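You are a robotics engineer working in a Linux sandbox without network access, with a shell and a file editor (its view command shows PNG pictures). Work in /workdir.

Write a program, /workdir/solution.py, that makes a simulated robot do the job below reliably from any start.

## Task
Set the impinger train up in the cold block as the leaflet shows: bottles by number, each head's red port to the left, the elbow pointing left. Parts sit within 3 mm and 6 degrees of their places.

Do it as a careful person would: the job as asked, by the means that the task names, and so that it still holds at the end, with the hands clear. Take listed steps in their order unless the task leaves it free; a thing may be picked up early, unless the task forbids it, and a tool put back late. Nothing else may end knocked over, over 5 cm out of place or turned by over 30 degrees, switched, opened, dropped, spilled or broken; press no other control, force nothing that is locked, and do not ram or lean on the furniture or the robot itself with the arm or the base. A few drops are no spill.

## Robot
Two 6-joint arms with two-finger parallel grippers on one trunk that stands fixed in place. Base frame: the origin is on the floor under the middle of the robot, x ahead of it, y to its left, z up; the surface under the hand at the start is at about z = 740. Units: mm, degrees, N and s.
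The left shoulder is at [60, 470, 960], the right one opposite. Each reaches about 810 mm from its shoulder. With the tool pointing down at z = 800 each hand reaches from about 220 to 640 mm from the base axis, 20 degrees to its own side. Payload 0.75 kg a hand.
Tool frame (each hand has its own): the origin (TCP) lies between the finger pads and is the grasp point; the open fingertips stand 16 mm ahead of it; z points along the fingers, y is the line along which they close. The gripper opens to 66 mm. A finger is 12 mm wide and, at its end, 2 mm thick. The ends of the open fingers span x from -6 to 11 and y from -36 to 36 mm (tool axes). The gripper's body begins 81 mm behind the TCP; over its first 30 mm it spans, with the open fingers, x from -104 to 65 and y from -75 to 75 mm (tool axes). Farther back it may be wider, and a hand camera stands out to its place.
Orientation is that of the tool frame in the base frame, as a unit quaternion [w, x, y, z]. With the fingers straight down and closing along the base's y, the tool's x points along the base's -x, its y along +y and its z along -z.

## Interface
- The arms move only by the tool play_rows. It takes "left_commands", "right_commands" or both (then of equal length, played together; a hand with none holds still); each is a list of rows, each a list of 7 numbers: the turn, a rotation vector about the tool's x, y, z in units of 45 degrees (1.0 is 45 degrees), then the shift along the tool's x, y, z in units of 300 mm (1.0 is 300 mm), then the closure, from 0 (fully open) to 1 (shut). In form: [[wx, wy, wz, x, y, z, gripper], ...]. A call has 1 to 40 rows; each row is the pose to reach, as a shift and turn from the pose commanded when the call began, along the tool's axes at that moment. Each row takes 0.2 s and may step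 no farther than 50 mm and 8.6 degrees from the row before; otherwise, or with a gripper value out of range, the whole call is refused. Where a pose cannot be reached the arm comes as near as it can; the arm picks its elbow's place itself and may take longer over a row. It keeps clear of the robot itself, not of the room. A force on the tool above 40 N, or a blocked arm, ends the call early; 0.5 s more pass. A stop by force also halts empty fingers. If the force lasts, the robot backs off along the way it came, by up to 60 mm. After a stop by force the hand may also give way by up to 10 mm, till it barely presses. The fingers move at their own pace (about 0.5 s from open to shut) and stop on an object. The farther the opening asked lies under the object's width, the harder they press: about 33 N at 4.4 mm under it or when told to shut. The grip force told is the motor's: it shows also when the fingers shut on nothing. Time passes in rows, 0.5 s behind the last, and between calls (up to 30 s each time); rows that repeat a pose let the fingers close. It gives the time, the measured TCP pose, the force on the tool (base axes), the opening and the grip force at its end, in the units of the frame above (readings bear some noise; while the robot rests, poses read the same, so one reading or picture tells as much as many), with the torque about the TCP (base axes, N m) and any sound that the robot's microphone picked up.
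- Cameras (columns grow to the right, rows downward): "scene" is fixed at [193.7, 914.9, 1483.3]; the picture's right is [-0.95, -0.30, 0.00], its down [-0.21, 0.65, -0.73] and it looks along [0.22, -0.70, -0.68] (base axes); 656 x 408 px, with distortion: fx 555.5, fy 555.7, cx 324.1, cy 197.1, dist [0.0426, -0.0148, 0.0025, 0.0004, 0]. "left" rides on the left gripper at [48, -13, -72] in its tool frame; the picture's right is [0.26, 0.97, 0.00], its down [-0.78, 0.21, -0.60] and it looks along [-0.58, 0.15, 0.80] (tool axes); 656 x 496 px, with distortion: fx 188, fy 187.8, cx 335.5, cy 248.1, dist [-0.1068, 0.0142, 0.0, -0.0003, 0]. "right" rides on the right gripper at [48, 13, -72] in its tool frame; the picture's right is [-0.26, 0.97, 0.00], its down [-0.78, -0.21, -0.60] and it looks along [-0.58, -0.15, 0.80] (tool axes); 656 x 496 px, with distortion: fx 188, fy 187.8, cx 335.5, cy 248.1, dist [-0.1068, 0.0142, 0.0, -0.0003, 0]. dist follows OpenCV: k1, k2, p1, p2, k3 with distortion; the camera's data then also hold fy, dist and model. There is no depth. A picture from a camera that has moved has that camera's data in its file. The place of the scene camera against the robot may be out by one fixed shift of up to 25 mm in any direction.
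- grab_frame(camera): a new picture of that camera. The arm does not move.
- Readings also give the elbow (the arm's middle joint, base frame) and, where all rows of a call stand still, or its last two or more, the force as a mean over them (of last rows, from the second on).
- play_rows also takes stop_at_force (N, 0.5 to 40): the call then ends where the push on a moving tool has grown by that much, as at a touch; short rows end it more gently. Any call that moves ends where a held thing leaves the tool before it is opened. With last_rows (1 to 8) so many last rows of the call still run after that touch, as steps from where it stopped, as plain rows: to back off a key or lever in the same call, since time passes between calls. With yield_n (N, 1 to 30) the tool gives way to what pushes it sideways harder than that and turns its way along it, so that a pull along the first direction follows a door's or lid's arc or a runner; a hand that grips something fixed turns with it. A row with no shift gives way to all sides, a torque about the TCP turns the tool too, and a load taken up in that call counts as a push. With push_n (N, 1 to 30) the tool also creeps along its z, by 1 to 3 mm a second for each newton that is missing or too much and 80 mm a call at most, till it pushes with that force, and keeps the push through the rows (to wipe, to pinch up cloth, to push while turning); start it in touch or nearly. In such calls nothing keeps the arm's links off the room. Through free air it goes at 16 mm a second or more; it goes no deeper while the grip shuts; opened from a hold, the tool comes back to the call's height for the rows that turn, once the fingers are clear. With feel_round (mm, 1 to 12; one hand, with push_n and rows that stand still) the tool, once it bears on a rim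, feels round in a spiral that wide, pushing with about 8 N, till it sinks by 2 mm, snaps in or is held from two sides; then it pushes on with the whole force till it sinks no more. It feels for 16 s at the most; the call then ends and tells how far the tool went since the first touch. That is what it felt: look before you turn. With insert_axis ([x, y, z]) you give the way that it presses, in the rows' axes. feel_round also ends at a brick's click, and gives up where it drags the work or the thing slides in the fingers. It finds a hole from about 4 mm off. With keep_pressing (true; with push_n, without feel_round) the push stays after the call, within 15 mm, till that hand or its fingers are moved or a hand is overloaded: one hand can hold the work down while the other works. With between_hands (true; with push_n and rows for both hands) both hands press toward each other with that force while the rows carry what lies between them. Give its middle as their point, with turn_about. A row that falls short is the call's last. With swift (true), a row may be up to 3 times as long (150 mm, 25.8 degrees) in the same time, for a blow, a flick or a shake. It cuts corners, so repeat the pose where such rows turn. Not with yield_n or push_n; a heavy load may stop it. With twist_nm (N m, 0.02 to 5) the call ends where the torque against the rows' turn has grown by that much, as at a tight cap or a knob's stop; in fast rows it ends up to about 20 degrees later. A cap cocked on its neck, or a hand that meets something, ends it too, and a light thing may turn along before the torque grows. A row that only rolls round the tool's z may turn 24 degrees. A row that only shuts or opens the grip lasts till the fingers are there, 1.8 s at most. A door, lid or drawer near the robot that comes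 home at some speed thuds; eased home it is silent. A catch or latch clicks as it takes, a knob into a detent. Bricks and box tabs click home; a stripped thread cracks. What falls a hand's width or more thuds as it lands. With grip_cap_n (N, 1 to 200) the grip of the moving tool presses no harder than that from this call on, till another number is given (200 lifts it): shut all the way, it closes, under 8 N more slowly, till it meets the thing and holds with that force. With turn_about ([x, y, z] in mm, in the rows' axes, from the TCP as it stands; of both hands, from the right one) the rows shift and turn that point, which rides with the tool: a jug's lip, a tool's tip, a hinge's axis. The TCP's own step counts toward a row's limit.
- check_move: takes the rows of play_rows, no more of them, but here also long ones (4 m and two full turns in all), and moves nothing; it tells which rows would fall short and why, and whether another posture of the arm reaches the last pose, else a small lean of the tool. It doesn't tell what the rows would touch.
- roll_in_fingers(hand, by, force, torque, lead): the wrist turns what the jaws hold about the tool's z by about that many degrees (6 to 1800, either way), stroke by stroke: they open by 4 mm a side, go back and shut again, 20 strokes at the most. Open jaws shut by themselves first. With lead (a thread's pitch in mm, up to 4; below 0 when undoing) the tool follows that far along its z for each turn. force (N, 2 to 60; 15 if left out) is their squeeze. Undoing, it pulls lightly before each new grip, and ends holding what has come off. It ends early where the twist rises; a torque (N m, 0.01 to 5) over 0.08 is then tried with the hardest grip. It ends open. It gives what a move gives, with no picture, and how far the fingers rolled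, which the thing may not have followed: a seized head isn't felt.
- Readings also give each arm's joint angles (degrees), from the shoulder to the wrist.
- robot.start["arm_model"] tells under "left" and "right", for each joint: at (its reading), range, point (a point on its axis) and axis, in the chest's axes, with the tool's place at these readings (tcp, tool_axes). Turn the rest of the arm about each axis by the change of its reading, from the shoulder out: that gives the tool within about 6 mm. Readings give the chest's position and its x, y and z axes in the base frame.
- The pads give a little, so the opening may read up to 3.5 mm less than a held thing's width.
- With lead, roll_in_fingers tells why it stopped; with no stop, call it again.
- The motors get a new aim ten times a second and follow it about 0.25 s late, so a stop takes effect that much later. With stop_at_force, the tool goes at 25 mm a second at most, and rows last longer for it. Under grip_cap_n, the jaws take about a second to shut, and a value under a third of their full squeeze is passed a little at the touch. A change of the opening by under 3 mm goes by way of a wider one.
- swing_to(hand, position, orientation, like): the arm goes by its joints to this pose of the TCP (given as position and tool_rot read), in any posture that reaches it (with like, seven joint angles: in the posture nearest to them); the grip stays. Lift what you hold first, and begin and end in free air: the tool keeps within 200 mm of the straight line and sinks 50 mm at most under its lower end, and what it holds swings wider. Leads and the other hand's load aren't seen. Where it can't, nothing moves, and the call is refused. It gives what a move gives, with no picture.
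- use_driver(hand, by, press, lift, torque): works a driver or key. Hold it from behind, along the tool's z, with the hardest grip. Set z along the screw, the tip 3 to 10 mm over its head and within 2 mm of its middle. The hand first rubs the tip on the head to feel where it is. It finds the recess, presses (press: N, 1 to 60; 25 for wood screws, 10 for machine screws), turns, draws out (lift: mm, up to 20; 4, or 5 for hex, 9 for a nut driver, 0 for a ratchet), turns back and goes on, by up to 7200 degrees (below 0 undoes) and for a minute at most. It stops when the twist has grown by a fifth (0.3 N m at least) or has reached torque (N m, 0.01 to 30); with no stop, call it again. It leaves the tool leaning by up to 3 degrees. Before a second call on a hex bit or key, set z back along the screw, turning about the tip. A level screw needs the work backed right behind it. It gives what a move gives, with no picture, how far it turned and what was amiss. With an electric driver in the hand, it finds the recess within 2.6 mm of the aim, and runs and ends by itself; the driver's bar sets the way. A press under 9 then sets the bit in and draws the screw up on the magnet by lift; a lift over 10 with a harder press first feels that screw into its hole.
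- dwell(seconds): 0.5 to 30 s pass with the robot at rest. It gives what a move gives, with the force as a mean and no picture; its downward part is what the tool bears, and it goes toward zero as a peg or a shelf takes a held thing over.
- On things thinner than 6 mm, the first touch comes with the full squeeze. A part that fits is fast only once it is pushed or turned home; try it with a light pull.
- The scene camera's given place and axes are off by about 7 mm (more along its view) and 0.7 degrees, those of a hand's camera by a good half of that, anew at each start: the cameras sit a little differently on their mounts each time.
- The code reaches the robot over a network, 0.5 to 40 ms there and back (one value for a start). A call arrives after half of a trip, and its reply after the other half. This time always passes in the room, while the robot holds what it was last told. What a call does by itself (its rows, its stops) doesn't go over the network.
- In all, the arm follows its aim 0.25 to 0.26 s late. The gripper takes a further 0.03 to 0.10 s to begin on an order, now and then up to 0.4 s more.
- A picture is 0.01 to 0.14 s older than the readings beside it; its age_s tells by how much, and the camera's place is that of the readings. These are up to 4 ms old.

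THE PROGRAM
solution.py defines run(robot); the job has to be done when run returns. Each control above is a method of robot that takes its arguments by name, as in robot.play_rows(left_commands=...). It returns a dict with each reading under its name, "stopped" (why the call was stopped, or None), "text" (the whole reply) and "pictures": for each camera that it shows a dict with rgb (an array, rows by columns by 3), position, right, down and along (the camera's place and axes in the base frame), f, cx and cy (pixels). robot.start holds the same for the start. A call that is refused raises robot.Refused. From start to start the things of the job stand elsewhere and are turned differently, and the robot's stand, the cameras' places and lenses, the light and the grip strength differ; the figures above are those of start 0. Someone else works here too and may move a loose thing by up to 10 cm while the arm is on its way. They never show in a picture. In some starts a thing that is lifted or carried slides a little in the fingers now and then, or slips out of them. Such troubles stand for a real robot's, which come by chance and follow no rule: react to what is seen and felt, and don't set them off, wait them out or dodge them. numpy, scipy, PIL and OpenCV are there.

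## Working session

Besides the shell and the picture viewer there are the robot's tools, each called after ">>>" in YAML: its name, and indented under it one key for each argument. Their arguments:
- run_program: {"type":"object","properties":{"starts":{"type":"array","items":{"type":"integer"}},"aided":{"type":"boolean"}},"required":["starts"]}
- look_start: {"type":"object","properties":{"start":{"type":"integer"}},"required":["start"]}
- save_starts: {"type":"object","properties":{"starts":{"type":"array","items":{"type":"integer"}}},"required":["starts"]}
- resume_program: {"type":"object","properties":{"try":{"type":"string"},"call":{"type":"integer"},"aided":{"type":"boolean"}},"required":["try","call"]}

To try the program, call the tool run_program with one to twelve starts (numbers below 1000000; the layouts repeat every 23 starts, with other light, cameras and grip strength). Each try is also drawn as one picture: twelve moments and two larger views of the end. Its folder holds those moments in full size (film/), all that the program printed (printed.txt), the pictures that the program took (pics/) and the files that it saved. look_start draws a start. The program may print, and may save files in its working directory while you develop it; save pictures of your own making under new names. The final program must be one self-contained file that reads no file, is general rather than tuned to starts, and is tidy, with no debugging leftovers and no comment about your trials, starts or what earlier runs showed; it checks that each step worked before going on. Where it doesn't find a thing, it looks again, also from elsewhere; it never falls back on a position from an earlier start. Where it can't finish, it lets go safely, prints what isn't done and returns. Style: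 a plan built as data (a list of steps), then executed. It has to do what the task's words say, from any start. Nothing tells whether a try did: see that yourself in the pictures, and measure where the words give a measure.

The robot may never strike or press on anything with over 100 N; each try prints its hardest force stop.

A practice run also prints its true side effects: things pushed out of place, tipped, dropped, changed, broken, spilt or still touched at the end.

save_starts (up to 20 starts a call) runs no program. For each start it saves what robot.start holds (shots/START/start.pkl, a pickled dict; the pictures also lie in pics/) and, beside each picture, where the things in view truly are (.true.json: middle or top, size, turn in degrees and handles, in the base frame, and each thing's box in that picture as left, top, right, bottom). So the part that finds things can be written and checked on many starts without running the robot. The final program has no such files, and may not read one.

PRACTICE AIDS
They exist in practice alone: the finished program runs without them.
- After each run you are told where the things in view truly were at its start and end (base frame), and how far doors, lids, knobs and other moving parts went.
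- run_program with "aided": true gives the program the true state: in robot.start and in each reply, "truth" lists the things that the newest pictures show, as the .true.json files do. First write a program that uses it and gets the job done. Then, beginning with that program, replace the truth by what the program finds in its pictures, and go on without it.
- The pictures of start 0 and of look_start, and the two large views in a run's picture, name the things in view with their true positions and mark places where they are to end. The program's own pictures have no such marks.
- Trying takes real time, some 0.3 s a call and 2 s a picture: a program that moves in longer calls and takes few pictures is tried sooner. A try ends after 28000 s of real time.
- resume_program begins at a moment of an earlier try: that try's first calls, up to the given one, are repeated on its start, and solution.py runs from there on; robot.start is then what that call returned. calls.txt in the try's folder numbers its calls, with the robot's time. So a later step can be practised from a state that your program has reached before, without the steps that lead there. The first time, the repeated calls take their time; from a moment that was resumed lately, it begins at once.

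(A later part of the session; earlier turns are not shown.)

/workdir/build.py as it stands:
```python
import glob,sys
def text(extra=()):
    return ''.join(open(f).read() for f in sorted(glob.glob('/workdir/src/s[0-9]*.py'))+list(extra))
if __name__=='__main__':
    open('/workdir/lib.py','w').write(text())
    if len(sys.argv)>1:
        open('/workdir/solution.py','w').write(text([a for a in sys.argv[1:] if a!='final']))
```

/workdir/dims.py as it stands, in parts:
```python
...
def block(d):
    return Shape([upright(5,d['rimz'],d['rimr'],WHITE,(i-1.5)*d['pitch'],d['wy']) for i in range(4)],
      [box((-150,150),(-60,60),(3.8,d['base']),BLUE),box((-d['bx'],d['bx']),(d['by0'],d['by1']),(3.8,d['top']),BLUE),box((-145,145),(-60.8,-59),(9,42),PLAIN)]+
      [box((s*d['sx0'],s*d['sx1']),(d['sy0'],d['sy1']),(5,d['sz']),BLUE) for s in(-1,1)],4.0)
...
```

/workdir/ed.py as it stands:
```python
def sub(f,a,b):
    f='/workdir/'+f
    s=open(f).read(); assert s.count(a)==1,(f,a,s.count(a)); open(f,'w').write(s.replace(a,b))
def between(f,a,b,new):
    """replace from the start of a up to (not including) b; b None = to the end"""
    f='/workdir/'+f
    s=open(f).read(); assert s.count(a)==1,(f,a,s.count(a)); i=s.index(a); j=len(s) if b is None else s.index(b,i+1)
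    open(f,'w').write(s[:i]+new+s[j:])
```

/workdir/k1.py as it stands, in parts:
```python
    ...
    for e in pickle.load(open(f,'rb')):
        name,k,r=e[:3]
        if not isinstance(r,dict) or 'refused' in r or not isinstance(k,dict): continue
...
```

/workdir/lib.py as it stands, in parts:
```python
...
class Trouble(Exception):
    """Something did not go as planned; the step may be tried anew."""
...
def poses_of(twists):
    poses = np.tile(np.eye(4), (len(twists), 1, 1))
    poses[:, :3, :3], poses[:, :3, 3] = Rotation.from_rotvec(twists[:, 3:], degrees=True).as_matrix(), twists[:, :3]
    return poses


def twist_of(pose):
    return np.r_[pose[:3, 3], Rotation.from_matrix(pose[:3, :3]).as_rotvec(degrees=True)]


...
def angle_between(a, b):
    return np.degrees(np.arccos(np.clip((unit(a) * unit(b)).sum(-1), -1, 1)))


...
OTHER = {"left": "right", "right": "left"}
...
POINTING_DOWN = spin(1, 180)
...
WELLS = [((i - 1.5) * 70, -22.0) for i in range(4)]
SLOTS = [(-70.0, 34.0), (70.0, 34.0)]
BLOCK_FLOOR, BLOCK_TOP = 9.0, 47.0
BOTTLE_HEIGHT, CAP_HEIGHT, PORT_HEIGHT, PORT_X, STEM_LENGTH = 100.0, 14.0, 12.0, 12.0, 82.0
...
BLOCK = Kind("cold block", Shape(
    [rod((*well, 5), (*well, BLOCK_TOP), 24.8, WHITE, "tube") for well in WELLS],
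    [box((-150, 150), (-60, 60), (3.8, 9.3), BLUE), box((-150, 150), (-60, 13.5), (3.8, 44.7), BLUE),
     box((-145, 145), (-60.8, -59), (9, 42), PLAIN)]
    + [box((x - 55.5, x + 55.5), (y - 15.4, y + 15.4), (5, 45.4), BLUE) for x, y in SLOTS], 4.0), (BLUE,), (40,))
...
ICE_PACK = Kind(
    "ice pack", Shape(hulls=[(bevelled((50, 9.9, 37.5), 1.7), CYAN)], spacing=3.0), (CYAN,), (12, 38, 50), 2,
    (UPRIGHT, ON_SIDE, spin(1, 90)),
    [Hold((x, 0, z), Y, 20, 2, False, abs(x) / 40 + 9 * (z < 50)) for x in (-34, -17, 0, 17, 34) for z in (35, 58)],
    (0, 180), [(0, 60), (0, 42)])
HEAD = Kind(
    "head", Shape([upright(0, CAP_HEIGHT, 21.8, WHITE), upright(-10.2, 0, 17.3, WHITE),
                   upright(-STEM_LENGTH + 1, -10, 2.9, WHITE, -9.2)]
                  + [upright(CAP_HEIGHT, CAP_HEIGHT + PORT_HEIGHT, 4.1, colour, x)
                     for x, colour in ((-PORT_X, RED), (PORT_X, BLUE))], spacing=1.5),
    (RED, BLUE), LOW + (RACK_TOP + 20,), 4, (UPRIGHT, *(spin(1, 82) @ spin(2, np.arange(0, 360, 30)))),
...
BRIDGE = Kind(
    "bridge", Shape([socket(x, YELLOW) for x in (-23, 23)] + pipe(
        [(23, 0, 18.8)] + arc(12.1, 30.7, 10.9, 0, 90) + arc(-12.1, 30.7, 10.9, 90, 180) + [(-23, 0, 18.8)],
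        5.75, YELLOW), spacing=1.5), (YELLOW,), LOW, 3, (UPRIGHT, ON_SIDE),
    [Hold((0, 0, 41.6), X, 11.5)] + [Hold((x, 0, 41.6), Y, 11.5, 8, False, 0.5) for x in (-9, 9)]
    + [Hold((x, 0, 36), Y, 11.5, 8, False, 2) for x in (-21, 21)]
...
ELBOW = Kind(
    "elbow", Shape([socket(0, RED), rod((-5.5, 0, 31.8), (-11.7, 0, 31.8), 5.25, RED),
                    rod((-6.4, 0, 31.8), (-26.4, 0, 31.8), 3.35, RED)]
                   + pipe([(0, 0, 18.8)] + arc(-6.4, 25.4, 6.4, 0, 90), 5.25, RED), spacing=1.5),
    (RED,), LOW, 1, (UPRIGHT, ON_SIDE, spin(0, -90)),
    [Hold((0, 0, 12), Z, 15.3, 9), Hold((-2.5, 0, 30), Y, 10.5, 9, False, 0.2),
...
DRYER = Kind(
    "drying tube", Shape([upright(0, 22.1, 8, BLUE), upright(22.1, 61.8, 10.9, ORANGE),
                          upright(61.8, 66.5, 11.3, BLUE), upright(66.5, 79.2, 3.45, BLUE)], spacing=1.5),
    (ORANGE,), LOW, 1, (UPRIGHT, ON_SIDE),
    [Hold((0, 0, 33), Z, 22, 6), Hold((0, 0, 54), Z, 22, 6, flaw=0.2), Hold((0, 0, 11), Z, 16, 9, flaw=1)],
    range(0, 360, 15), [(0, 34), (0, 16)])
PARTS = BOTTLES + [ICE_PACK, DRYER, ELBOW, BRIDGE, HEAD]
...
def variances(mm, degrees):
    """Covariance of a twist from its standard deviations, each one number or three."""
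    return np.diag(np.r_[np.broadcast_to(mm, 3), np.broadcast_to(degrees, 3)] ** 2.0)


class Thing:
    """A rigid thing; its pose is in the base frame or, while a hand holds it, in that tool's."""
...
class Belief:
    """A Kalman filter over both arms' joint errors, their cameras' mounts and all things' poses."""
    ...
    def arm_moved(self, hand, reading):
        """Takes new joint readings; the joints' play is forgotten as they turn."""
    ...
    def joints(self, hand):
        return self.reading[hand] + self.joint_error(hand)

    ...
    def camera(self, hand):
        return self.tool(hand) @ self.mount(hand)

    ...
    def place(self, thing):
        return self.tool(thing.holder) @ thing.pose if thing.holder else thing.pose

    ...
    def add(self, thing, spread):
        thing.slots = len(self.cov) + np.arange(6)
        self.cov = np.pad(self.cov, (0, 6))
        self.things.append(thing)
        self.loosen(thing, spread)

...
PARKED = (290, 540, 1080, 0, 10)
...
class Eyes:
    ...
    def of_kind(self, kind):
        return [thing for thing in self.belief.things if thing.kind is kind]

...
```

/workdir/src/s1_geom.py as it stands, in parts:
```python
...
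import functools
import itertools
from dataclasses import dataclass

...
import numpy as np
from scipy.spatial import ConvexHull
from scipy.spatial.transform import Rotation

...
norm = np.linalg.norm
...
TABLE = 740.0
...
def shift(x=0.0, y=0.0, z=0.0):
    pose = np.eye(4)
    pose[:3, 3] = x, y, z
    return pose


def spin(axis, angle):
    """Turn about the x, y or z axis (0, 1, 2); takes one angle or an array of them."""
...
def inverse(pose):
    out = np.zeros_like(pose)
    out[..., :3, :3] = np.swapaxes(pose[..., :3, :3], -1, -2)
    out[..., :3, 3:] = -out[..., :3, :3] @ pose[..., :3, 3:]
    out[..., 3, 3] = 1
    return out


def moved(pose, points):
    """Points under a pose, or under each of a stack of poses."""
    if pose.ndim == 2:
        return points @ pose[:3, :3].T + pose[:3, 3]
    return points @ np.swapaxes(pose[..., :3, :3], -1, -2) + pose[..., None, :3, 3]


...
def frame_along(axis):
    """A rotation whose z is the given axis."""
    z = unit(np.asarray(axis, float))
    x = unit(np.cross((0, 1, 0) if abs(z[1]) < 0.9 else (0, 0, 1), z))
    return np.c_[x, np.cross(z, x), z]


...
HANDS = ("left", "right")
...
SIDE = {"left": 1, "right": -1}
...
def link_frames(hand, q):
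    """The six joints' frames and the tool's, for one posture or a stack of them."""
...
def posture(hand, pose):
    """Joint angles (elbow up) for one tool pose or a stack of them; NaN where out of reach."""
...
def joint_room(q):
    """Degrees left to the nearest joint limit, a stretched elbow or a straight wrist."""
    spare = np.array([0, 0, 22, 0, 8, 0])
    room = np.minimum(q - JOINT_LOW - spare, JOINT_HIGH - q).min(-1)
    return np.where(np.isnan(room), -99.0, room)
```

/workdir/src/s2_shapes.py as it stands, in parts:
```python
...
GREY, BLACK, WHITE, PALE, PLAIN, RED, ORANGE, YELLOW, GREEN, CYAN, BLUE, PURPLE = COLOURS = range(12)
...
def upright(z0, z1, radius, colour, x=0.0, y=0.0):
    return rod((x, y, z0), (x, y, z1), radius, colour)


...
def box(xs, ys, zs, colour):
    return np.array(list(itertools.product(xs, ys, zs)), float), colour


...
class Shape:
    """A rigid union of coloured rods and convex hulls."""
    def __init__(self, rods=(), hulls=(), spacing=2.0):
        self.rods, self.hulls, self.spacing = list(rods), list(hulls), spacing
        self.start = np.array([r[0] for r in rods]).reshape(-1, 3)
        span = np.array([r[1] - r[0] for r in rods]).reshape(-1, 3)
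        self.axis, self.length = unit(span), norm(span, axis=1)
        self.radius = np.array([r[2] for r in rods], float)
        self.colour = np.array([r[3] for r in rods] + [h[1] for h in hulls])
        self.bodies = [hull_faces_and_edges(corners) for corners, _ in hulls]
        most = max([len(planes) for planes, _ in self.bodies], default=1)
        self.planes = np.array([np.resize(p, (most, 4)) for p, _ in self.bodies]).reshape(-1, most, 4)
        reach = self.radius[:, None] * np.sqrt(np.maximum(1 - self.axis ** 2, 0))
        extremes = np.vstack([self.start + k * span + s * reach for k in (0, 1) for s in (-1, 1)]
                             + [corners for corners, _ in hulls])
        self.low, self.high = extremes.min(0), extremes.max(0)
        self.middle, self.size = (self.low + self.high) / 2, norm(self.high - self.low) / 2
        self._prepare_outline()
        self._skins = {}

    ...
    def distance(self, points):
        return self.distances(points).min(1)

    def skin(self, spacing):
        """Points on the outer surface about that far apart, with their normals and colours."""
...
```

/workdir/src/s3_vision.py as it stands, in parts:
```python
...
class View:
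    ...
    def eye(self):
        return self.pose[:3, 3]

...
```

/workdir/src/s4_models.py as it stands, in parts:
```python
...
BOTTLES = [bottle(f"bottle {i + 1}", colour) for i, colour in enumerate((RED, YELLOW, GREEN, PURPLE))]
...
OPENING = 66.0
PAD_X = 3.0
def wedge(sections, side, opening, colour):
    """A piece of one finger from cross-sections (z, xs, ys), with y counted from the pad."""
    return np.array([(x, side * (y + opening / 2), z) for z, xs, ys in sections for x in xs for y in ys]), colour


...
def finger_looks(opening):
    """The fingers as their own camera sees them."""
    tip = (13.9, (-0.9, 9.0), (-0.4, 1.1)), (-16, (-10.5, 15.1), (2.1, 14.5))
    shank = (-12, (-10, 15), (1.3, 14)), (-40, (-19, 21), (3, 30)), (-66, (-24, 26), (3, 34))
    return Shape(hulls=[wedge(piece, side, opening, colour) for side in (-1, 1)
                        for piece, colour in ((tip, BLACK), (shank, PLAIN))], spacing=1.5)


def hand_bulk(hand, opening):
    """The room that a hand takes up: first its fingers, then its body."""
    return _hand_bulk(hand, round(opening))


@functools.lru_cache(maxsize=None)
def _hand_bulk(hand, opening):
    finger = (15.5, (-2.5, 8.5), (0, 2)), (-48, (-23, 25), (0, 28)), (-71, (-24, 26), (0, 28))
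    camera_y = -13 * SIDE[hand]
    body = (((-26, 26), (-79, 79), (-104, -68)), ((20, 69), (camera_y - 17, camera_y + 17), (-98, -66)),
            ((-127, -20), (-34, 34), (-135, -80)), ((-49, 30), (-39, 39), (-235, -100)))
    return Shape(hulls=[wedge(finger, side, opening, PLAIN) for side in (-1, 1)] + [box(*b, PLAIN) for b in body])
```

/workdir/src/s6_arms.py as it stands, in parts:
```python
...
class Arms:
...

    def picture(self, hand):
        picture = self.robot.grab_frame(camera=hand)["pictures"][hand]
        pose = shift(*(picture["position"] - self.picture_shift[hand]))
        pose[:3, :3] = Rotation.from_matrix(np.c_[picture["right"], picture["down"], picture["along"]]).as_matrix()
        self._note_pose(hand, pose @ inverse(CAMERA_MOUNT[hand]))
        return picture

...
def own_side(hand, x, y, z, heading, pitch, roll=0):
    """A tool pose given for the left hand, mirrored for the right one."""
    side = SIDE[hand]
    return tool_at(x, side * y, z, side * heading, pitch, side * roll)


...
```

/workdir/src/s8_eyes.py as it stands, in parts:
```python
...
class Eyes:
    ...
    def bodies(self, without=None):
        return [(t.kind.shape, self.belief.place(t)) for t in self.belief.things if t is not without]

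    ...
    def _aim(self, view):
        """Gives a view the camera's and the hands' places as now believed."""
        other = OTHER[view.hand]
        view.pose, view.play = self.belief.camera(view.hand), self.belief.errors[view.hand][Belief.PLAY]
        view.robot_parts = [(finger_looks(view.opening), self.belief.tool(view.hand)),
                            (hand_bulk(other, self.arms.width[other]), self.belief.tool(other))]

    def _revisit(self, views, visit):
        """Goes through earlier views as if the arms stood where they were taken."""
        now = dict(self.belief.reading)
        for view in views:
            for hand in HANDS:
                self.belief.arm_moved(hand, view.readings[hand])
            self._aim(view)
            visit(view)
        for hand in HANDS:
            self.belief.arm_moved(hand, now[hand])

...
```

```bash
cd /workdir && export OMP_NUM_THREADS=1 && sed -i 's/        name,k,r=e\[:3\]/        if isinstance(e,dict): continue\n        name,k,r=e[:3]/' k1.py && python k1.py; cat e2.py | head -60; head -c 1500 runs/011_start0/calls.txt
```

```text
192
0 Nm/deg 0.135 off 0.04 res 0.205 range [-0.57  0.19  1.43] | def run(robot):
    D=Dev(robot)
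    try: body(D)
    except SystemExit: pass
    finally: D.save()
def body(D):
    rng=np.random.default_rng(0)
    D.swing('right',T_(ori(20),[300,-400,1000]))
    D.swing('left',T_(ori(-30),[400,300,1000]))
    tr=D.r.start['truth']
    def views(h,c,n,dist,zmin,tag,spread=(0,0,0),side=(-10,30),pit=(-15,50)):
        k=0;qs=[]
        for it in range(4000):
            cc=np.array(c,float)+rng.uniform(-1,1,3)*spread
            y0=np.degrees(np.arctan2(cc[1]-SH[h][1],cc[0]-60))
            R=Rz(y0)@Ry(-rng.uniform(*pit))@Rx(rng.uniform(-20,20))@Rz(rng.uniform(-160,160))@DOWN
            T=T_(R,cc-R[:,2]*rng.uniform(*dist)-R[:,0]*rng.uniform(*side)); q=ik(h,T)
            if not okq(q) or T[2,3]<zmin or abs(q[3])>60 or T[0,3]>700: continue
            if min((T@[x,y,-81,1])[2] for x in(-104,90) for y in(-75,75))<zmin+5: continue
            qs.append(q)
            if len(qs)==n: break
        q=ik(h,D.cmd[h]); first=True
        while qs:
            i=int(np.argmin([np.abs(x-q).max() for x in qs])); q=qs.pop(i)
            if first and zmin<890:
                T=fk(h,q); T[2,3]=max(T[2,3],930)
                if okq(ik(h,T),0): D.go(h,T)
            first=False
            D.jmove(h,q,hold=3); D.pic(h,tag)
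        T=D.cmd[h].copy(); T[2,3]=max(930,T[2,3])
        if okq(ik(h,T),0): D.go(h,T)
    B=[t for t in tr if t['name']=='cold block'][0]['centre']
    views('left',[B[0],B[1],790],16,(100,220),900,'block',(30,60,0))
    for t in tr:
        if 'red imp' in t['name'] or 'yellow' in t['name'] or ('ice' in t['name'] and t['centre'][0]<600): views('left',np.array(t['centre'])+[0,0,20],5,(60,110),880,t['name'],pit=(0,55))
    D.go('left',T_(ori(-30),[350,450,1000]))
    D.go('right',T_(ori(20),[400,-200,1000]))
    views('right',[B[0],B[1],790],16,(100,250),900,'block',(30,60,0))
    for t in tr:
        if 'head' in t['name'] and t['tilt']==0: views('right',np.array(t['centre'])+[0,0,35],8,(40,80),890,'rackhead',pit=(0,60))
        elif 'head' in t['name'] and t['centre'][0]<350: views('right',t['centre'],7,(80,120),860,'head',pit=(-10,30))
        elif t['name'] in('bridge tube','inlet elbow','drying tube') and t['centre'][1]<-300: views('right',t['centre'],7,(45,80),t['foot_top_z'][1]+40,t['name'],pit=(0,55))
    D.go('right',T_(ori(20),[300,-400,1000]))
    # hand shape
    D.go('right',T_(Rz(75)@Ry(-80)@DOWN,[290,-170,1090]),hold=3)
    for yaw in (-20,-60,-105,-150,-195):
        D.go('left',T_(ori(yaw),[340,40,980]),hold=3); D.pic('right','hand%d'%yaw)
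    D.go('left',T_(ori(-105),[340,40,980]))
    for g in (0,.25,.5,.75,1):
        D.line('left',D.cmd['left'],g=g,hold=5); D.pic('left','grip'); D.pic('right','grip')
1 1.8 s swing_to
2 4.2 s swing_to
3 8.9 s play_rows
4 8.9 s grab_frame
5 11.4 s play_rows
6 11.4 s grab_frame
7 14.2 s play_rows
8 14.2 s grab_frame
9 16.9 s play_rows
10 16.9 s grab_frame
11 20.1 s play_rows
12 20.1 s grab_frame
13 22.6 s play_rows
14 22.6 s grab_frame
15 24.3 s play_rows
16 29.1 s play_rows
17 29.1 s grab_frame
18 31.6 s play_rows
19 31.6 s grab_frame
20 34.4 s play_rows
21 34.4 s grab_frame
22 37.1 s play_rows
23 37.1 s grab_frame
24 40.2 s play_rows
25 40.2 s grab_frame
26 42.8 s play_rows
27 42.8 s grab_frame
28 44.5 s play_rowsTraceback (most recent call last):
  File "/workdir/k1.py", line 24, in <module>
    p=np.polyfit(R[m,j],R[m,6+j],1); print(j,'Nm/deg %.3f off %.2f'%tuple(p),'res %.3f'%np.std(R[m,6+j]-np.polyval(p,R[m,j])),'range',np.percentile(R[m,j],[0,50,100]),end=' | ')
    raise TypeError("expected non-empty vector for x")
TypeError: expected non-empty vector for x
```

```bash
cd /workdir && export OMP_NUM_THREADS=1 && python - <<'E'
from ed import *
between('src/s4_models.py','def hand_bulk(',None,'''@functools.lru_cache(maxsize=None)
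def finger_bulk(opening):
    """The room that the fingers take up at a whole number of mm of opening."""
    finger = (15.5, (-2.5, 8.5), (0, 2)), (-48, (-23, 25), (0, 28)), (-71, (-24, 26), (0, 28))
    return Shape(hulls=[wedge(finger, side, opening, PLAIN) for side in (-1, 1)])


# The gripper's rail, camera, motor and wrist, a little larger than they are.
PALM = {hand: Shape(hulls=[box(*extent, PLAIN) for extent in (
    ((-26, 26), (-79, 79), (-104, -68)), ((20, 69), (-13 * side - 17, -13 * side + 17), (-98, -66)),
    ((-127, -20), (-34, 34), (-135, -80)), ((-49, 30), (-39, 39), (-235, -100)))]) for hand, side in SIDE.items()}
FOREARM = Shape([upright(-30, 300, 42, PLAIN)])
''')
sub('src/s2_shapes.py','''        self.middle, self.size = (self.low + self.high) / 2, norm(self.high - self.low) / 2
''','''        self.middle, self.size = (self.low + self.high) / 2, norm(self.high - self.low) / 2
''')
between('src/s8_eyes.py','''        view.robot_parts = [(finger_looks''','    def _revisit(','''        view.robot_parts = [(finger_looks(view.opening), self.belief.tool(view.hand))] + self.arms.bodies(other)

''')
sub('src/s8_eyes.py','''        view.pose, view.play = self.belief.camera(view.hand), self.belief.errors[view.hand][Belief.PLAY]
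''','''        view.pose = self.belief.camera(view.hand)
''')
sub('src/s6_arms.py','''    def picture(self, hand):''','''    def bodies(self, hand):
        """The fingers, the palm and the forearm as (shape, pose)."""
        tool, elbow = self.belief.tool(hand), link_frames(hand, self.belief.joints(hand))[2]
        return [(finger_bulk(max(0, round(self.width[hand]))), tool), (PALM[hand], tool), (FOREARM, elbow)]

    def picture(self, hand):''')
sub('src/s1_geom.py','import itertools\n','import heapq\nimport itertools\n')
sub('src/s1_geom.py','from scipy.spatial import ConvexHull\n','from scipy.spatial import ConvexHull, KDTree\n')
E
cat > src/s90_room.py <<'E'


# ---------------------------------------------------------------- room to move

FINE, COARSE, FAR = 3.0, 8.0, 25.0


class Room:
    """Obstacles as points on their skins. Gaps to them count up to FAR."""

    def __init__(self, bodies):
        self.points = {spacing: np.vstack([np.zeros((0, 3))] + [
            moved(pose, shape.skin(spacing if shape.size < 120 or spacing == COARSE else 5.0)[0])
            for shape, pose in bodies]) for spacing in (FINE, COARSE)}

    def gap(self, shape, poses, spacing=FINE):
        """The least distance from the shape to the obstacles, for each of its poses."""
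        points, gaps = self.points[spacing], np.full(len(poses), FAR)
        if len(poses):
            centres = moved(poses, shape.middle[None])[:, 0]
            reach, half = shape.size + FAR, shape.high - shape.middle + FAR
            points = points[((points > centres.min(0) - reach) & (points < centres.max(0) + reach)).all(1)]
            for i, pose in enumerate(inverse(poses)):
                local = moved(pose, points)
                beyond = np.abs(local - shape.middle) > half
                near = local[~(beyond[:, 0] | beyond[:, 1] | beyond[:, 2])]
                if len(near):
                    gaps[i] = min(FAR, shape.distance(near).min())
        return gaps

    def arm_gaps(self, hand, postures, tools, opening):
        """The fingers' gaps and those of the rest of the arm, the table included."""
        fingers, elbows = finger_bulk(round(opening)), link_frames(hand, postures)[2]
        rest = np.minimum(self.gap(PALM[hand], tools, COARSE), self.gap(FOREARM, elbows, COARSE))
        return (np.minimum(self.gap(fingers, tools), over_table(fingers, tools) + 4),
                np.minimum(rest, over_table(PALM[hand], tools)))


def over_table(shape, poses):
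    points = shape.skin(COARSE)[0] if shape.rods else np.vstack([corners for corners, _ in shape.hulls])
    return (poses[:, 2, :3] @ points.T).min(1) + poses[:, 2, 3] - TABLE


def strain(postures):
    """The cost of coming near the joints' limits."""
    room = joint_room(postures)
    return np.where(room < 1, np.inf, 3 * np.maximum(1 - room / 18, 0) ** 2)


def tightness(gaps, scale):
    """The cost of a gap to an obstacle."""
    return np.where(gaps < -4, np.inf, 4 * np.exp(-np.maximum(gaps, -4) / scale))


# ---------------------------------------------------------------- grasps

WIDE, NARROW = 14.0, 7.0       # by how much the fingers open beyond the width of what they take


@dataclass(eq=False)
class Grasp:
    pose: np.ndarray           # of the tool in the thing's frame
    hold: Hold
    spare: float = WIDE

    @property
    def opening(self):
        return min(self.hold.width + self.spare, OPENING)


class Grasps:
    """All ways in which a hand can hold a kind of thing."""

    def __init__(self, kind):
        self.all, skin = [], Room([(kind.shape, np.eye(4))])
        for hold in kind.holds:
            frame = shift(*hold.point)
            frame[:3, :3] = frame_along(hold.axis)
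            closings = spin(2, np.arange(0, 360, 15)) if hold.round else spin(0, (90, -90))
            poses = (frame @ closings)[:, None] @ spin(1, np.arange(0, 360, 15)) @ shift(-PAD_X, 0, -hold.depth)
            poses = poses.reshape(-1, 4, 4)
            poses = poses[skin.gap(finger_bulk(round(hold.width)), poses) > -1.1]
            poses = poses[skin.gap(finger_bulk(round(hold.width + NARROW)), poses @ shift(z=-12)) > 1.5]
            poses = poses[np.minimum(*(skin.gap(PALM[hand], poses, COARSE) for hand in HANDS)) > 3]
            self.all += [Grasp(pose, hold) for pose in poses]
        self.poses = np.array([grasp.pose for grasp in self.all])
        self.widths = np.array([grasp.hold.width for grasp in self.all])
        self.flaws = np.array([grasp.hold.flaw for grasp in self.all])
        tree = KDTree(self.poses.reshape(-1, 16))
        self.twins = np.array([tree.query((spin(2, turn) @ self.poses).reshape(-1, 16))[1] for turn in kind.turns])


@functools.lru_cache(maxsize=None)
def grasps_of(kind):
    return grasps_of(BOTTLES[0]) if kind in BOTTLES[1:] else Grasps(kind)


def offers(hand):
    """Tool poses in which a hand may hold a thing out to the other one."""
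    places = (330, 0, 1000), (310, 90, 1010), (400, 0, 1060), (310, -90, 1010)
    poses = np.array([own_side(hand, *place, heading, pitch, roll) for place in places for heading in (-45, -70, -95)
                      for pitch in (15, 40, 65, 90) for roll in range(0, 360, 30)])
    return poses[joint_room(posture(hand, poses)) > 12]


OFFERS = {hand: offers(hand) for hand in HANDS}
E
cat > src/s91_planner.py <<'E'


# ---------------------------------------------------------------- planning

STAND_OFF = 65.0               # from how far back a hand comes at a thing
HANDOVER_COST = 3.0


@dataclass(eq=False)
class Leg:
    """One hand's part in carrying a thing: its grasp, and the other tool's pose as it takes over."""
    thing: Thing
    hand: str
    grasp: Grasp
    offer: np.ndarray = None


class Planner:
    """Chooses grasps, handovers and paths by reach, room and view."""

    def __init__(self, arms, belief):
        self.arms, self.belief = arms, belief

    def room(self, without=(), arm=None):
        """The things, but for some, and an arm with what it holds."""
        things = [t for t in self.belief.things if t not in without and t.holder in (None, arm)]
        return Room([(t.kind.shape, self.belief.place(t)) for t in things] + (self.arms.bodies(arm) if arm else []))

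    def _costs(self, hand, tools, widths, room, later):
        """The costs of taking or leaving a thing at tool poses, and by how much to open there."""
        postures = self.belief.posture(hand, tools)
        costs = strain(postures) + 0.8 * (tools[:, 2, 0] + 0.3) ** 2 + 0.5 * (tools[:, 2, 2] + 1)
        for poses in later:
            costs += 0.3 * strain(self.belief.posture(hand, poses))
        costs[over_table(PALM[hand], tools) < 0] = np.inf
        spares = np.full(len(tools), WIDE)
        for width in set(widths):
            some = np.flatnonzero((widths == width) & (costs < 8))
            fingers, rest = room.arm_gaps(hand, postures[some], tools[some], width + WIDE)
            cramp = tightness(fingers, 3)
            tight = np.flatnonzero((fingers < 4) & (fingers > -8) & (rest > -4))
            narrow = room.arm_gaps(hand, postures[some[tight]], tools[some[tight]], width + NARROW)[0]
            better = tightness(narrow, 3) + 0.8 < cramp[tight]
            cramp[tight[better]], spares[some[tight[better]]] = tightness(narrow[better], 3) + 0.8, NARROW
            costs[some] += cramp + tightness(rest, 7)
        return np.where(costs < 8 + 12 * np.isin(np.arange(len(costs)), self._checked(costs, tools)), costs, np.inf), spares
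E
echo
```

```text
(no output)
```

```bash
cd /workdir && export OMP_NUM_THREADS=1 && cat > src/s91_planner.py <<'E'


# ---------------------------------------------------------------- planning

STAND_OFF = 65.0               # from how far back a hand comes at a thing
HANDOVER_COST = 3.0


@dataclass(eq=False)
class Leg:
    """One hand's part in carrying a thing."""
    thing: Thing
    hand: str
    grasp: Grasp
    way_out: np.ndarray = None     # shifts that lift the thing clear, if this hand picks it up
    offer: np.ndarray = None       # the other tool's pose, if this hand takes it over


def along(stations, step):
    """Points at most step apart on the polyline through the stations."""
    return np.vstack([stations[:1]] + [np.linspace(a, b, int(norm(b - a) / step) + 2)[1:]
                                       for a, b in zip(stations, stations[1:])])


def shifts(vectors):
    return poses_of(np.c_[vectors, 0 * vectors])


def alike(grasp, other):
    gap = twist_of(inverse(grasp.pose) @ other.pose)
    return norm(gap[:3]) < 12 and norm(gap[3:]) < 25


class Planner:
    """Chooses grasps, handovers and paths by reach, room and view."""

    def __init__(self, arms, belief):
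        self.arms, self.belief = arms, belief

    def room(self, without=(), arm=None):
        """The resting things but for some; also an arm and what it holds, if one is named."""
        things = [t for t in self.belief.things if t not in without and t.holder in (None, arm)]
        return Room([(t.kind.shape, self.belief.place(t)) for t in things] + (self.arms.bodies(arm) if arm else []))

    def _costs(self, hand, tools, widths, room, lift):
        """The costs of gripping or letting go at tool poses, and by how much to open there."""
        postures = self.belief.posture(hand, tools)
        costs = strain(postures) + 0.8 * (tools[:, 2, 0] + 0.3) ** 2 + 0.5 * (tools[:, 2, 2] + 1)
        for poses in (tools @ shift(z=-STAND_OFF), shift(z=lift) @ tools):
            costs += 0.5 * strain(self.belief.posture(hand, poses))
        costs[(over_table(PALM[hand], tools) < 0) | (over_table(finger_bulk(20), tools) < -5)] = np.inf
        spares = np.full(len(tools), WIDE)
        for width in set(widths):
            some = np.flatnonzero((widths == width) & np.isfinite(costs))
            fingers, rest = room.arm_gaps(hand, postures[some], tools[some], width + WIDE)
            cramp = tightness(fingers, 3)
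            tight = np.flatnonzero((fingers < 4) & (fingers > -8) & (rest > -4))
            narrow = 0.8 + tightness(room.finger_gaps(tools[some[tight]], width + NARROW), 3)
            spares[some[tight[narrow < cramp[tight]]]] = NARROW
            cramp[tight] = np.minimum(cramp[tight], narrow)
            costs[some] += cramp + tightness(rest, 7)
        return costs, spares

    def placing(self, hand, grasp, kind, seats, room):
        """The cheapest of some seats for a thing in this grasp: its cost, its index and the opening."""
        widths = np.full(len(seats), grasp.hold.width)
        costs, spares = self._costs(hand, seats @ grasp.pose, widths, room, kind.way_in[0][1])
        best = costs.argmin()
        return costs[best] + grasp.hold.flaw, best, min(grasp.hold.width + spares[best], OPENING)

    def _ways_out(self, thing, room):
        """Ways to lift a thing clear of its neighbours, with their costs, the best first."""
        pose, shape = thing.pose, thing.kind.shape
        ways = [[(0, 0, height)] for height in (55, 115)]
        ways += [[5 * Z, reach * spin(2, heading)[:3, 0] + 5 * Z, reach * spin(2, heading)[:3, 0] + height * Z]
                 for reach in (25, 55, 90) for heading in range(0, 360, 30) for height in (55, 115)]
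        if pose[2, 2] > 0.95 and pose[2, 3] > TABLE + 40:
            return [(0, np.array([x * pose[:3, 0] + z * Z for x, z in thing.kind.way_in[::-1]]))]
        rated = []
        for way in ways:
            stations = np.array([0 * Z] + way)
            gaps = room.gap(shape, shifts(along(stations, 7)) @ pose)
            cost = max(0, min(gaps[0], 1) - gaps.min() - 1) + 0.5 * tightness(gaps[-1], 7)
            rated.append((cost + norm(np.diff(stations, axis=0), axis=1).sum() / 150, stations[1:]))
            if len(rated) == 2 and min(cost for cost, _ in rated) < 1.2:
                break
        return sorted(rated, key=lambda r: r[0])[:6]

    def _pick_up(self, leg, ways, room):
        """Checks the way in to a grasp and gives the leg its way out. Returns what they cost."""
        hand, tool = leg.hand, leg.thing.pose @ leg.grasp.pose

        def cost_of(tools, opening):
            postures = self.belief.posture(hand, tools)
            if joint_room(postures).min() < 0:
                return np.inf
            gaps = np.minimum(*room.arm_gaps(hand, postures, tools, opening))
            return max(0, min(gaps[0], 4) - gaps.min() - 0.5)

        costs = [cost + cost_of(shifts(along(np.vstack([0 * Z, way]), 15)) @ tool, leg.grasp.hold.width)
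                 for cost, way in ways]
        leg.way_out = ways[int(np.argmin(costs))][1]
        return min(costs) + cost_of(tool @ shifts(np.outer(np.linspace(0, -STAND_OFF, 6), Z)), leg.grasp.opening)

    def _takeovers(self, leg, hopes, room):
        """Good grasps for the other hand to take a thing over: cost, index of the grasp and leg."""
        grasps, taker, given = grasps_of(leg.thing.kind), OTHER[leg.hand], leg.grasp
        giver = Room([(finger_bulk(round(given.hold.width + spare)), given.pose) for spare in (0, WIDE)]
                     + [(PALM[leg.hand], given.pose)])
        facing = angle_between(grasps.poses[:, :3, 2], given.pose[:3, 2])
        costs = np.where(facing > 60, hopes + 0.4 * np.abs(facing - 120) / 60, np.inf)
        costs[giver.gap(FINGER_CORE, grasps.poses, COARSE, np.isfinite(costs)) < 0] = np.inf
        order = np.argsort(costs + np.random.default_rng(0).uniform(0, 0.6, len(costs)))[:260]
        order, cramp = order[np.isfinite(costs[order])], np.full(len(costs), np.inf)
        for width in set(grasps.widths[order]):
            some = order[grasps.widths[order] == width]
            fingers = np.minimum(*(giver.gap(finger_bulk(round(width + s)), grasps.poses[some]) for s in (0, WIDE)))
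            palm = giver.gap(PALM[taker], grasps.poses[some], COARSE)
            cramp[some] = np.where(np.minimum(fingers, palm) > 2, tightness(fingers, 4) + tightness(palm, 9), np.inf)
        found = []
        for i in np.argsort(costs + cramp)[:40]:
            if len(found) < 6 and np.isfinite(cramp[i]) and not any(alike(grasps.all[i], f[2].grasp) for f in found):
                cost, offer = self._offer(leg, grasps.all[i], room)
                if np.isfinite(cost):
                    found.append((HANDOVER_COST + cramp[i] + cost, i, Leg(leg.thing, taker, grasps.all[i], offer=offer)))
        return found

    def _offer(self, leg, grasp, room):
        """The best pose in which to hold a thing out for the other hand's grasp, and its cost."""
        giver, taker = leg.hand, OTHER[leg.hand]
        parts = OFFERS[giver] @ inverse(leg.grasp.pose)
        tools = {giver: OFFERS[giver], taker: parts @ grasp.pose}
        postures = {hand: self.belief.posture(hand, tools[hand]) for hand in HANDS}
        costs = strain(self.belief.posture(taker, tools[taker] @ shift(z=-STAND_OFF)))
        for hand in HANDS:
            costs += strain(postures[hand]) + np.nan_to_num(np.abs(postures[hand][:, [3, 5]]).sum(1)) / 500
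            costs += 0.5 * np.maximum(tools[hand][:, 2, 2] + 0.2, 0) + np.maximum(tools[hand][:, 1, 2] * SIDE[hand], 0)
        for i in np.argsort(costs)[:8]:
            if not np.isfinite(costs[i]):
                break
            elbows = {hand: link_frames(hand, postures[hand][i])[2] for hand in HANDS}
            gaps = [room.gap(leg.thing.kind.shape, parts[i:i + 1], COARSE)]
            for hand in HANDS:
                gaps += room.arm_gaps(hand, postures[hand][i:i + 1], tools[hand][i:i + 1], OPENING)
                other = Room([(FOREARM, elbows[OTHER[hand]])])
                gaps += [other.gap(PALM[hand], tools[hand][i:i + 1], COARSE), other.gap(FOREARM, elbows[hand][None], COARSE)]
            if np.min(gaps) >= FAR:
                return costs[i], tools[giver][i]
        return np.inf, None

    def route(self, things, seat, held=None):
        """The cheapest legs that bring one of the things, or that of the held leg, to a seat."""
        kind, grasps = things[0].kind, grasps_of(things[0].kind)
        room = self.room(things if len(things) == 1 else ())
        to_seat = {hand: (self._costs(hand, seat @ grasps.poses, grasps.widths, room, kind.way_in[0][1])[0]
                          + grasps.flaws)[grasps.twins].min(0) for hand in HANDS}
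        by_handover = {hand: HANDOVER_COST + 0.5 + min(to_seat[OTHER[hand]].min(), HANDOVER_COST + to_seat[hand].min())
                       for hand in HANDS}
        queue, tickets, rooms, ways, tried = [], itertools.count(), {}, {}, []

        def push(cost, legs, finish):
            for done, hope in ((True, finish), (False, by_handover[legs[-1].hand])):
                if np.isfinite(cost + hope):
                    heapq.heappush(queue, (cost + hope, next(tickets), cost, legs, finish, done))

        if held:
            push(0, [held], self.placing(held.hand, held.grasp, kind, seat @ spin(2, kind.turns), room)[0])
        for thing in () if held else things:
            rooms[thing] = self.room([thing])
            ways[thing] = self._ways_out(thing, rooms[thing])
            for hand in HANDS:
                costs, spares = self._costs(hand, thing.pose @ grasps.poses, grasps.widths, rooms[thing], 55)
                for i in np.flatnonzero(np.isfinite(costs)):
                    grasp = Grasp(grasps.poses[i], grasps.all[i].hold, spares[i])
                    push(costs[i] + ways[thing][0][0], [Leg(thing, hand, grasp)], to_seat[hand][i])
        extras = {held: 0}
        while queue:
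            estimate, _, cost, legs, finish, done = heapq.heappop(queue)
            first, last = legs[0], legs[-1]
            if not done and (len(tried) > 24 or len(legs) > 2 or any(
                    (t.thing, t.hand) == (last.thing, last.hand) and alike(t.grasp, last.grasp) for t in tried)):
                continue
            if len(legs) == 1 and cost >= 0 and first is not held:
                if first not in extras:
                    extras[first] = self._pick_up(first, ways[first.thing], rooms[first.thing]) - ways[first.thing][0][0]
                if np.isfinite(extras[first]):
                    heapq.heappush(queue, (estimate + extras[first], next(tickets), -1 - cost - extras[first], legs, finish, done))
                continue
            cost = -1 - cost if cost < 0 else cost
            if done:
                self.cost = estimate
                return legs
            tried.append(last)
            taker = OTHER[last.hand]
            hopes = to_seat[taker] if len(legs) > 1 else np.minimum(to_seat[taker], by_handover[taker])
            for price, i, leg in self._takeovers(last, hopes, room):
                push(cost + price, legs + [leg], to_seat[taker][i])
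        raise Trouble(f"found no way to bring the {kind.name} to its place")

    def path(self, hand, goal):
        """Postures that take an arm and its load to a posture, clear of the things and the other arm."""
        start, room = self.belief.joints(hand), self.room(arm=OTHER[hand])
        load = [t for t in self.belief.things if t.holder == hand]
        lifted, hub = np.array([0, -1, 0, 0, 0, 0]), self.belief.posture(hand, own_side(hand, *HUB))
        options = [[goal]] + [[start + a * lifted, goal + b * lifted, goal]
                              for a, b in ((6, 6), (0, 12), (12, 0), (13, 13), (6, 22), (22, 6), (22, 22), (32, 32))]
        options += [[start + a * lifted, hub, goal + a * lifted, goal] for a in (0, 10, 25)]
        best = None
        for option in options:
            postures = along(np.array([start] + option) * JOINT_REACH, 25) / JOINT_REACH
            tools = self.belief.tool(hand, postures)
            gaps = [*room.arm_gaps(hand, postures, tools, self.arms.width[hand])]
            gaps += [np.minimum(room.gap(t.kind.shape, tools @ t.pose, COARSE), over_table(t.kind.shape, tools @ t.pose))
                     for t in load]
            gaps = np.min(gaps, 0)
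            ends = [gaps[k] - 2 + 0.25 * norm(tools[:, :3, 3] - tools[k, :3, 3], axis=1) for k in (0, -1)]
            lack = (np.minimum(22, np.minimum(*ends)) - gaps).max()
            if best is None or lack < best[0]:
                best = lack, gaps.min(), option
            if lack <= 0:
                break
        if best[0] > 8 and best[1] < 6:
            raise Trouble(f"found no clear path for the {hand} arm")
        return best[2]

    def viewpoints(self, point, count, hands=HANDS, avoid=()):
        """(hand, posture) from which the cameras see a point closely, from directions well apart."""
        looks = np.array([spin(2, heading) @ spin(1, -pitch) @ POINTING_DOWN @ spin(2, roll)
                          for heading in range(0, 360, 30) for pitch in (10, 25, 40) for roll in range(0, 360, 60)])
        room, options = self.room(), []
        for hand, distance in itertools.product(hands, (200, 260)):
            tools = shift(*point) @ looks @ shift(-58, 13 * SIDE[hand], 72 - distance)
            postures = self.belief.posture(hand, tools)
            costs = strain(postures) + distance / 100 + np.nan_to_num(np.abs(postures[:, [3, 5]]).sum(1)) / 300
            options += [(costs[i], hand, postures[i], tools[i]) for i in np.flatnonzero(np.isfinite(costs))]
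        chosen, sights = [], list(avoid)
        while options and len(chosen) < count:
            crowding = [sum(3 * np.exp(-angle_between(tool[:3, 2], s) / 20) for s in sights) for *_, tool in options]
            _, hand, q, tool = options.pop(int(np.argmin([o[0] + c for o, c in zip(options, crowding)])))
            hidden = room.gap(SIGHT_LINE, (shift(*point) @ (tool - shift(*tool[:3, 3]) + np.eye(4)))[None], COARSE)[0] < 0
            if not hidden and np.min(room.arm_gaps(hand, q[None], tool[None], OPENING)) > 20:
                chosen.append((hand, q))
                sights.append(tool[:3, 2])
        return sorted(chosen, key=lambda c: c[0])
E
python - <<'E'
from ed import *
sub('src/s90_room.py','''    def gap(self, shape, poses, spacing=FINE):''','''    def gap(self, shape, poses, spacing=FINE):''')
between('src/s90_room.py','    def arm_gaps(','def over_table(','''    def finger_gaps(self, tools, opening):
        fingers = finger_bulk(round(opening))
        return np.minimum(self.gap(fingers, tools), over_table(fingers, tools) + 4)

    def arm_gaps(self, hand, postures, tools, opening):
        """The fingers' gaps and those of the rest of the arm, the table included."""
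        rest = [self.gap(PALM[hand], tools, COARSE), over_table(PALM[hand], tools),
                self.gap(FOREARM, link_frames(hand, postures)[2], COARSE)]
        return self.finger_gaps(tools, opening), np.min(rest, 0)


''')
sub('src/s91_planner.py','''        costs[giver.gap(FINGER_CORE, grasps.poses, COARSE, np.isfinite(costs)) < 0] = np.inf
''','''        costs[norm(grasps.poses[:, :3, 3] - given.pose[:3, 3], axis=1) < 12] += 3
''')
sub('src/s91_planner.py','''HANDOVER_COST = 3.0
''','''HANDOVER_COST = 3.0
HUB = (320, 330, 1100, -15, 30)
JOINT_REACH = np.array([10, 10, 8, 3, 4, 2.0])     # mm by which a degree of each joint may move the hand
SIGHT_LINE = Shape([upright(-200, -45, 6, PLAIN)])
''')
sub('src/s91_planner.py','''            hidden = room.gap(SIGHT_LINE, (shift(*point) @ (tool - shift(*tool[:3, 3]) + np.eye(4)))[None], COARSE)[0] < 0
''','''            hidden = room.gap(SIGHT_LINE, shift(*(point - tool[:3, 3])) @ tool[None], COARSE)[0] < 0
''')
E
python build.py; cat > p1.py <<'E'
from c4 import *
t=time.time()
for k in PARTS[3:]:
    t=time.time(); g=grasps_of(k); print(k.name,len(g.all),[sum(x.hold is h for x in g.all) for h in k.holds],'%.1f'%(time.time()-t), np.abs(spin(2,k.turns)[:,None]@g.poses-g.poses[g.twins]).max())
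print({h:len(o) for h,o in OFFERS.items()})
E
python p1.py
```

```text
bottle 4 1464 [0, 0, 0] 1.3 4.243716489327198e-12
ice pack 338 [32, 31, 33, 33, 48, 32, 33, 33, 32, 31] 0.4 7.105427357601002e-15
drying tube 1508 [576, 576, 356] 0.5 1.9093995449704426
elbow 791 [434, 31, 326] 0.2 0.0
bridge 1136 [224, 28, 29, 28, 29, 400, 398] 0.5 2.6689111363421834
head 1305 [477, 342, 242, 244] 0.7 0.0
{'left': 398, 'right': 398}
```

```bash
cd /workdir && export OMP_NUM_THREADS=1 && python - <<'E'
from ed import *
between('src/s90_room.py','        self.twins = ','@functools','''        matches = [tree.query((spin(2, turn) @ self.poses).reshape(-1, 16)) for turn in kind.turns]
        self.twins = np.array([np.where(miss < 0.01, twin, np.arange(len(twin))) for miss, twin in matches])


''')
between('src/s91_planner.py','        queue, tickets, rooms, ways, tried','''        raise Trouble(f"found no way''','''        queue, tickets, rooms, ways, checked, passed = [], itertools.count(), {}, {}, [], []

        def push(cost, legs, finish, stages=("finish", "pass on")):
            hopes = {"finish": finish, "pass on": by_handover[legs[-1].hand]}
            hopes["check"] = min(hopes.values()) + (0 if held else ways[legs[0].thing][0][0])
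            for stage in stages:
                if np.isfinite(cost + hopes[stage]):
                    heapq.heappush(queue, (cost + hopes[stage], next(tickets), stage, cost, legs, finish))

        def among(leg, legs):
            return any((leg.thing, leg.hand) == (old.thing, old.hand) and alike(leg.grasp, old.grasp) for old in legs)

        if held:
            push(0, [held], self.placing(held.hand, held.grasp, kind, seat @ spin(2, kind.turns), room)[0])
        for thing in () if held else things:
            rooms[thing] = self.room([thing])
            ways[thing] = self._ways_out(thing, rooms[thing])
            for hand in HANDS:
                costs, spares = self._costs(hand, thing.pose @ grasps.poses, grasps.widths, rooms[thing], 55)
                for i in np.flatnonzero(np.isfinite(costs)):
                    grasp = Grasp(grasps.poses[i], grasps.all[i].hold, spares[i])
                    push(costs[i], [Leg(thing, hand, grasp)], to_seat[hand][i], ["check"])
        while queue:
            self.cost, _, stage, cost, legs, finish = heapq.heappop(queue)
            last = legs[-1]
            if stage == "finish":
                return legs
            if stage == "check" and len(checked) < 80 and (finish < by_handover[last.hand] or not among(last, checked)):
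                checked.append(last)
                push(cost + self._pick_up(last, ways[last.thing], rooms[last.thing]), legs, finish)
            if stage == "pass on" and len(passed) < 20 and len(legs) < 3 and not among(last, passed):
                passed.append(last)
                taker = OTHER[last.hand]
                hopes = to_seat[taker] if len(legs) > 1 else np.minimum(to_seat[taker], by_handover[taker])
                for price, i, leg in self._takeovers(last, hopes, room):
                    push(cost + price, legs + [leg], to_seat[taker][i])
''')
E
cat > src/s92_plan.py <<'E'


# ---------------------------------------------------------------- the plan

@dataclass(eq=False)
class Step:
    """A part goes onto its anchors, each a point on the block or on the part of an earlier step."""
    title: str
    kind: Kind
    anchors: list
    thing: Thing = None


def build_plan():
    red_port, blue_port = (-PORT_X, 0, CAP_HEIGHT), (PORT_X, 0, CAP_HEIGHT)
    packs = [Step(f"ice pack into slot {i + 1}", ICE_PACK, [(None, (*slot, BLOCK_FLOOR))]) for i, slot in enumerate(SLOTS)]
    bottles = [Step(f"bottle {i + 1} into well {i + 1}", kind, [(None, (*well, BLOCK_FLOOR))])
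               for i, (kind, well) in enumerate(zip(BOTTLES, WELLS))]
    heads = [Step(f"head onto bottle {i + 1}", HEAD, [(below, (0, 0, BOTTLE_HEIGHT))]) for i, below in enumerate(bottles)]
    bridges = [Step(f"bridge from head {i + 1} to head {i + 2}", BRIDGE, [(heads[i], blue_port), (heads[i + 1], red_port)])
               for i in range(3)]
    return packs + bottles + heads + bridges + [Step("elbow onto head 1", ELBOW, [(heads[0], red_port)]),
                                                Step("drying tube onto head 4", DRYER, [(heads[3], blue_port)])]


def seat_of(step, block):
    """The pose that a step's part is to have: on its anchors, in line with them or with the block."""
    points = np.array([moved((below.thing if below else block).pose, np.array(point)) for below, point in step.anchors])
    line = points[-1] - points[0] if len(points) > 1 else block.pose[:3, 0]
    return shift(*points.mean(0)) @ spin(2, np.degrees(np.arctan2(line[1], line[0])))
E
python build.py; cat > p1.py <<'E'
from c4 import *
def desc(l,P):
    T=P@l.grasp.pose; return '%s h%d w%.0f%s'%(l.hand[0].upper(),[h is l.grasp.hold for h in (BOTTLES[0] if l.thing.kind in BOTTLES else l.thing.kind).holds].index(True),l.grasp.opening,' p%.0f'%angle_between(T[:3,2],-Z) if l.offer is None else '')
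for s in map(int,sys.argv[1:]):
    B,A,E,V=load(s); P=Planner(A,B); block=E.of_kind(BLOCK)[0]; plan=build_plan(); out=[]; t0=time.time()
    for h in HANDS: B.arm_moved(h,posture(h,own_side(h,*PARKED)))
    for st in plan:
        free=[x for x in E.of_kind(st.kind) if not any(o.thing is x for o in plan)]; seat=seat_of(st,block)
        if not free: st.thing=Thing(st.kind,seat); B.add(st.thing,variances(1,1)); continue
        t=time.time()
        try:
            legs=P.route(free,seat); l=legs[0]; st.thing=l.thing
            out.append('%s:%.1f[%s%s]%.0fs'%(st.kind.name[:4],P.cost,'>'.join(desc(x,l.thing.pose) for x in legs),' out%d'%len(l.way_out) if len(l.way_out)==3 else '',time.time()-t))
        except Trouble as e: st.thing=free[0]; out.append('%s:FAIL %s %.0fs'%(st.kind.name,st.thing.pose[:3,3].round(),time.time()-t))
        st.thing.pose=seat
    print(s,'%.0fs'%(time.time()-t0),' '.join(out),flush=True)
E
python p1.py 0 4 > /tmp/a.txt 2>&1 & python p1.py 9 13 > /tmp/b.txt 2>&1; wait; cat /tmp/a.txt /tmp/b.txt
```

```text
0 48s ice :1.1[L h5 w34 p0]1s ice :1.1[L h5 w34 p0]0s bott:0.7[L h0 w56 p14]2s bott:0.7[L h0 w56 p13]1s bott:0.7[L h0 w56 p14]1s bott:0.7[L h0 w56 p14]1s head:2.3[L h2 w22 p14]2s head:2.5[L h2 w22 p28]1s head:7.5[R h2 w22 p39>L h0 w58]4s head:15.2[L h1 w20 p27>R h0 w58]1s brid:5.9[R h3 w26 p1>L h2 w26]10s brid:7.8[R h3 w26 p15>L h0 w26]9s brid:8.4[R h6 w29 p18>L h0 w26]7s elbo:9.3[R h0 w29 p31>L h2 w21]8s dryi:1.6[R h1 w36 p45]1s
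4 39s ice :1.3[L h5 w34 p15]0s ice :7.2[L h9 w34 p30]0s bott:0.7[L h0 w56 p14]1s bott:0.7[L h0 w56 p14]1s bott:0.7[L h0 w56 p12]1s bott:1.2[L h0 w56 p28]1s head:5.3[R h3 w22 p13>L h0 w58]7s head:5.5[R h1 w20 p35>L h0 w58]7s head:5.8[R h1 w20 p25>L h0 w58]8s head:FAIL [624. -87. 761.] 1s brid:0.7[L h0 w26 p13]2s brid:1.0[R h0 w26 p43]2s brid:6.3[R h6 w29 p29>L h0 w26 out3]2s elbo:9.3[R h0 w29 p31>L h2 w21]7s drying tube:FAIL [ 730. -156.  741.] 1s
9 28s ice :10.1[L h7 w34 p45]4s ice pack:FAIL [396.   6. 739.] 0s bott:0.9[L h0 w56 p29]2s bott:1.3[R h0 w56 p46]1s bott:3.0[R h0 w56 p63]0s bottle 4:FAIL [567. 352. 742.] 11s head:2.9[R h3 w22 p43]2s head:2.6[R h3 w22 p30]1s head:2.5[R h3 w22 p30]1s head:7.1[L h1 w20 p43>R h0 w58]1s brid:1.1[R h0 w26 p49]1s brid:0.9[R h0 w26 p30]1s brid:1.6[R h0 w26 p53]1s elbo:11.4[R h0 w22 p32>L h2 w21]2s dryi:11.1[R h1 w29 p31]1s
13 50s ice :1.3[L h5 w34 p30]0s ice :1.1[L h5 w34 p0]0s bott:1.2[L h0 w56 p30]1s bott:0.8[L h0 w56 p14]1s bott:0.7[L h0 w56 p15]1s bott:0.7[L h0 w56 p15]1s head:FAIL [433. -84. 832.] 6s head:8.6[R h2 w22 p29>L h0 w58]7s head:3.6[L h0 w58 p35]1s head:5.5[R h2 w22 p14>L h0 w58]7s brid:1.0[L h0 w26 p34]1s brid:6.9[R h3 w26 p31>L h0 w26]9s brid:5.8[R h3 w26 p22>L h2 w26]8s elbo:4.4[R h2 w21 p41]0s dryi:6.5[R h1 w36 p0>L h0 w36]9s
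```

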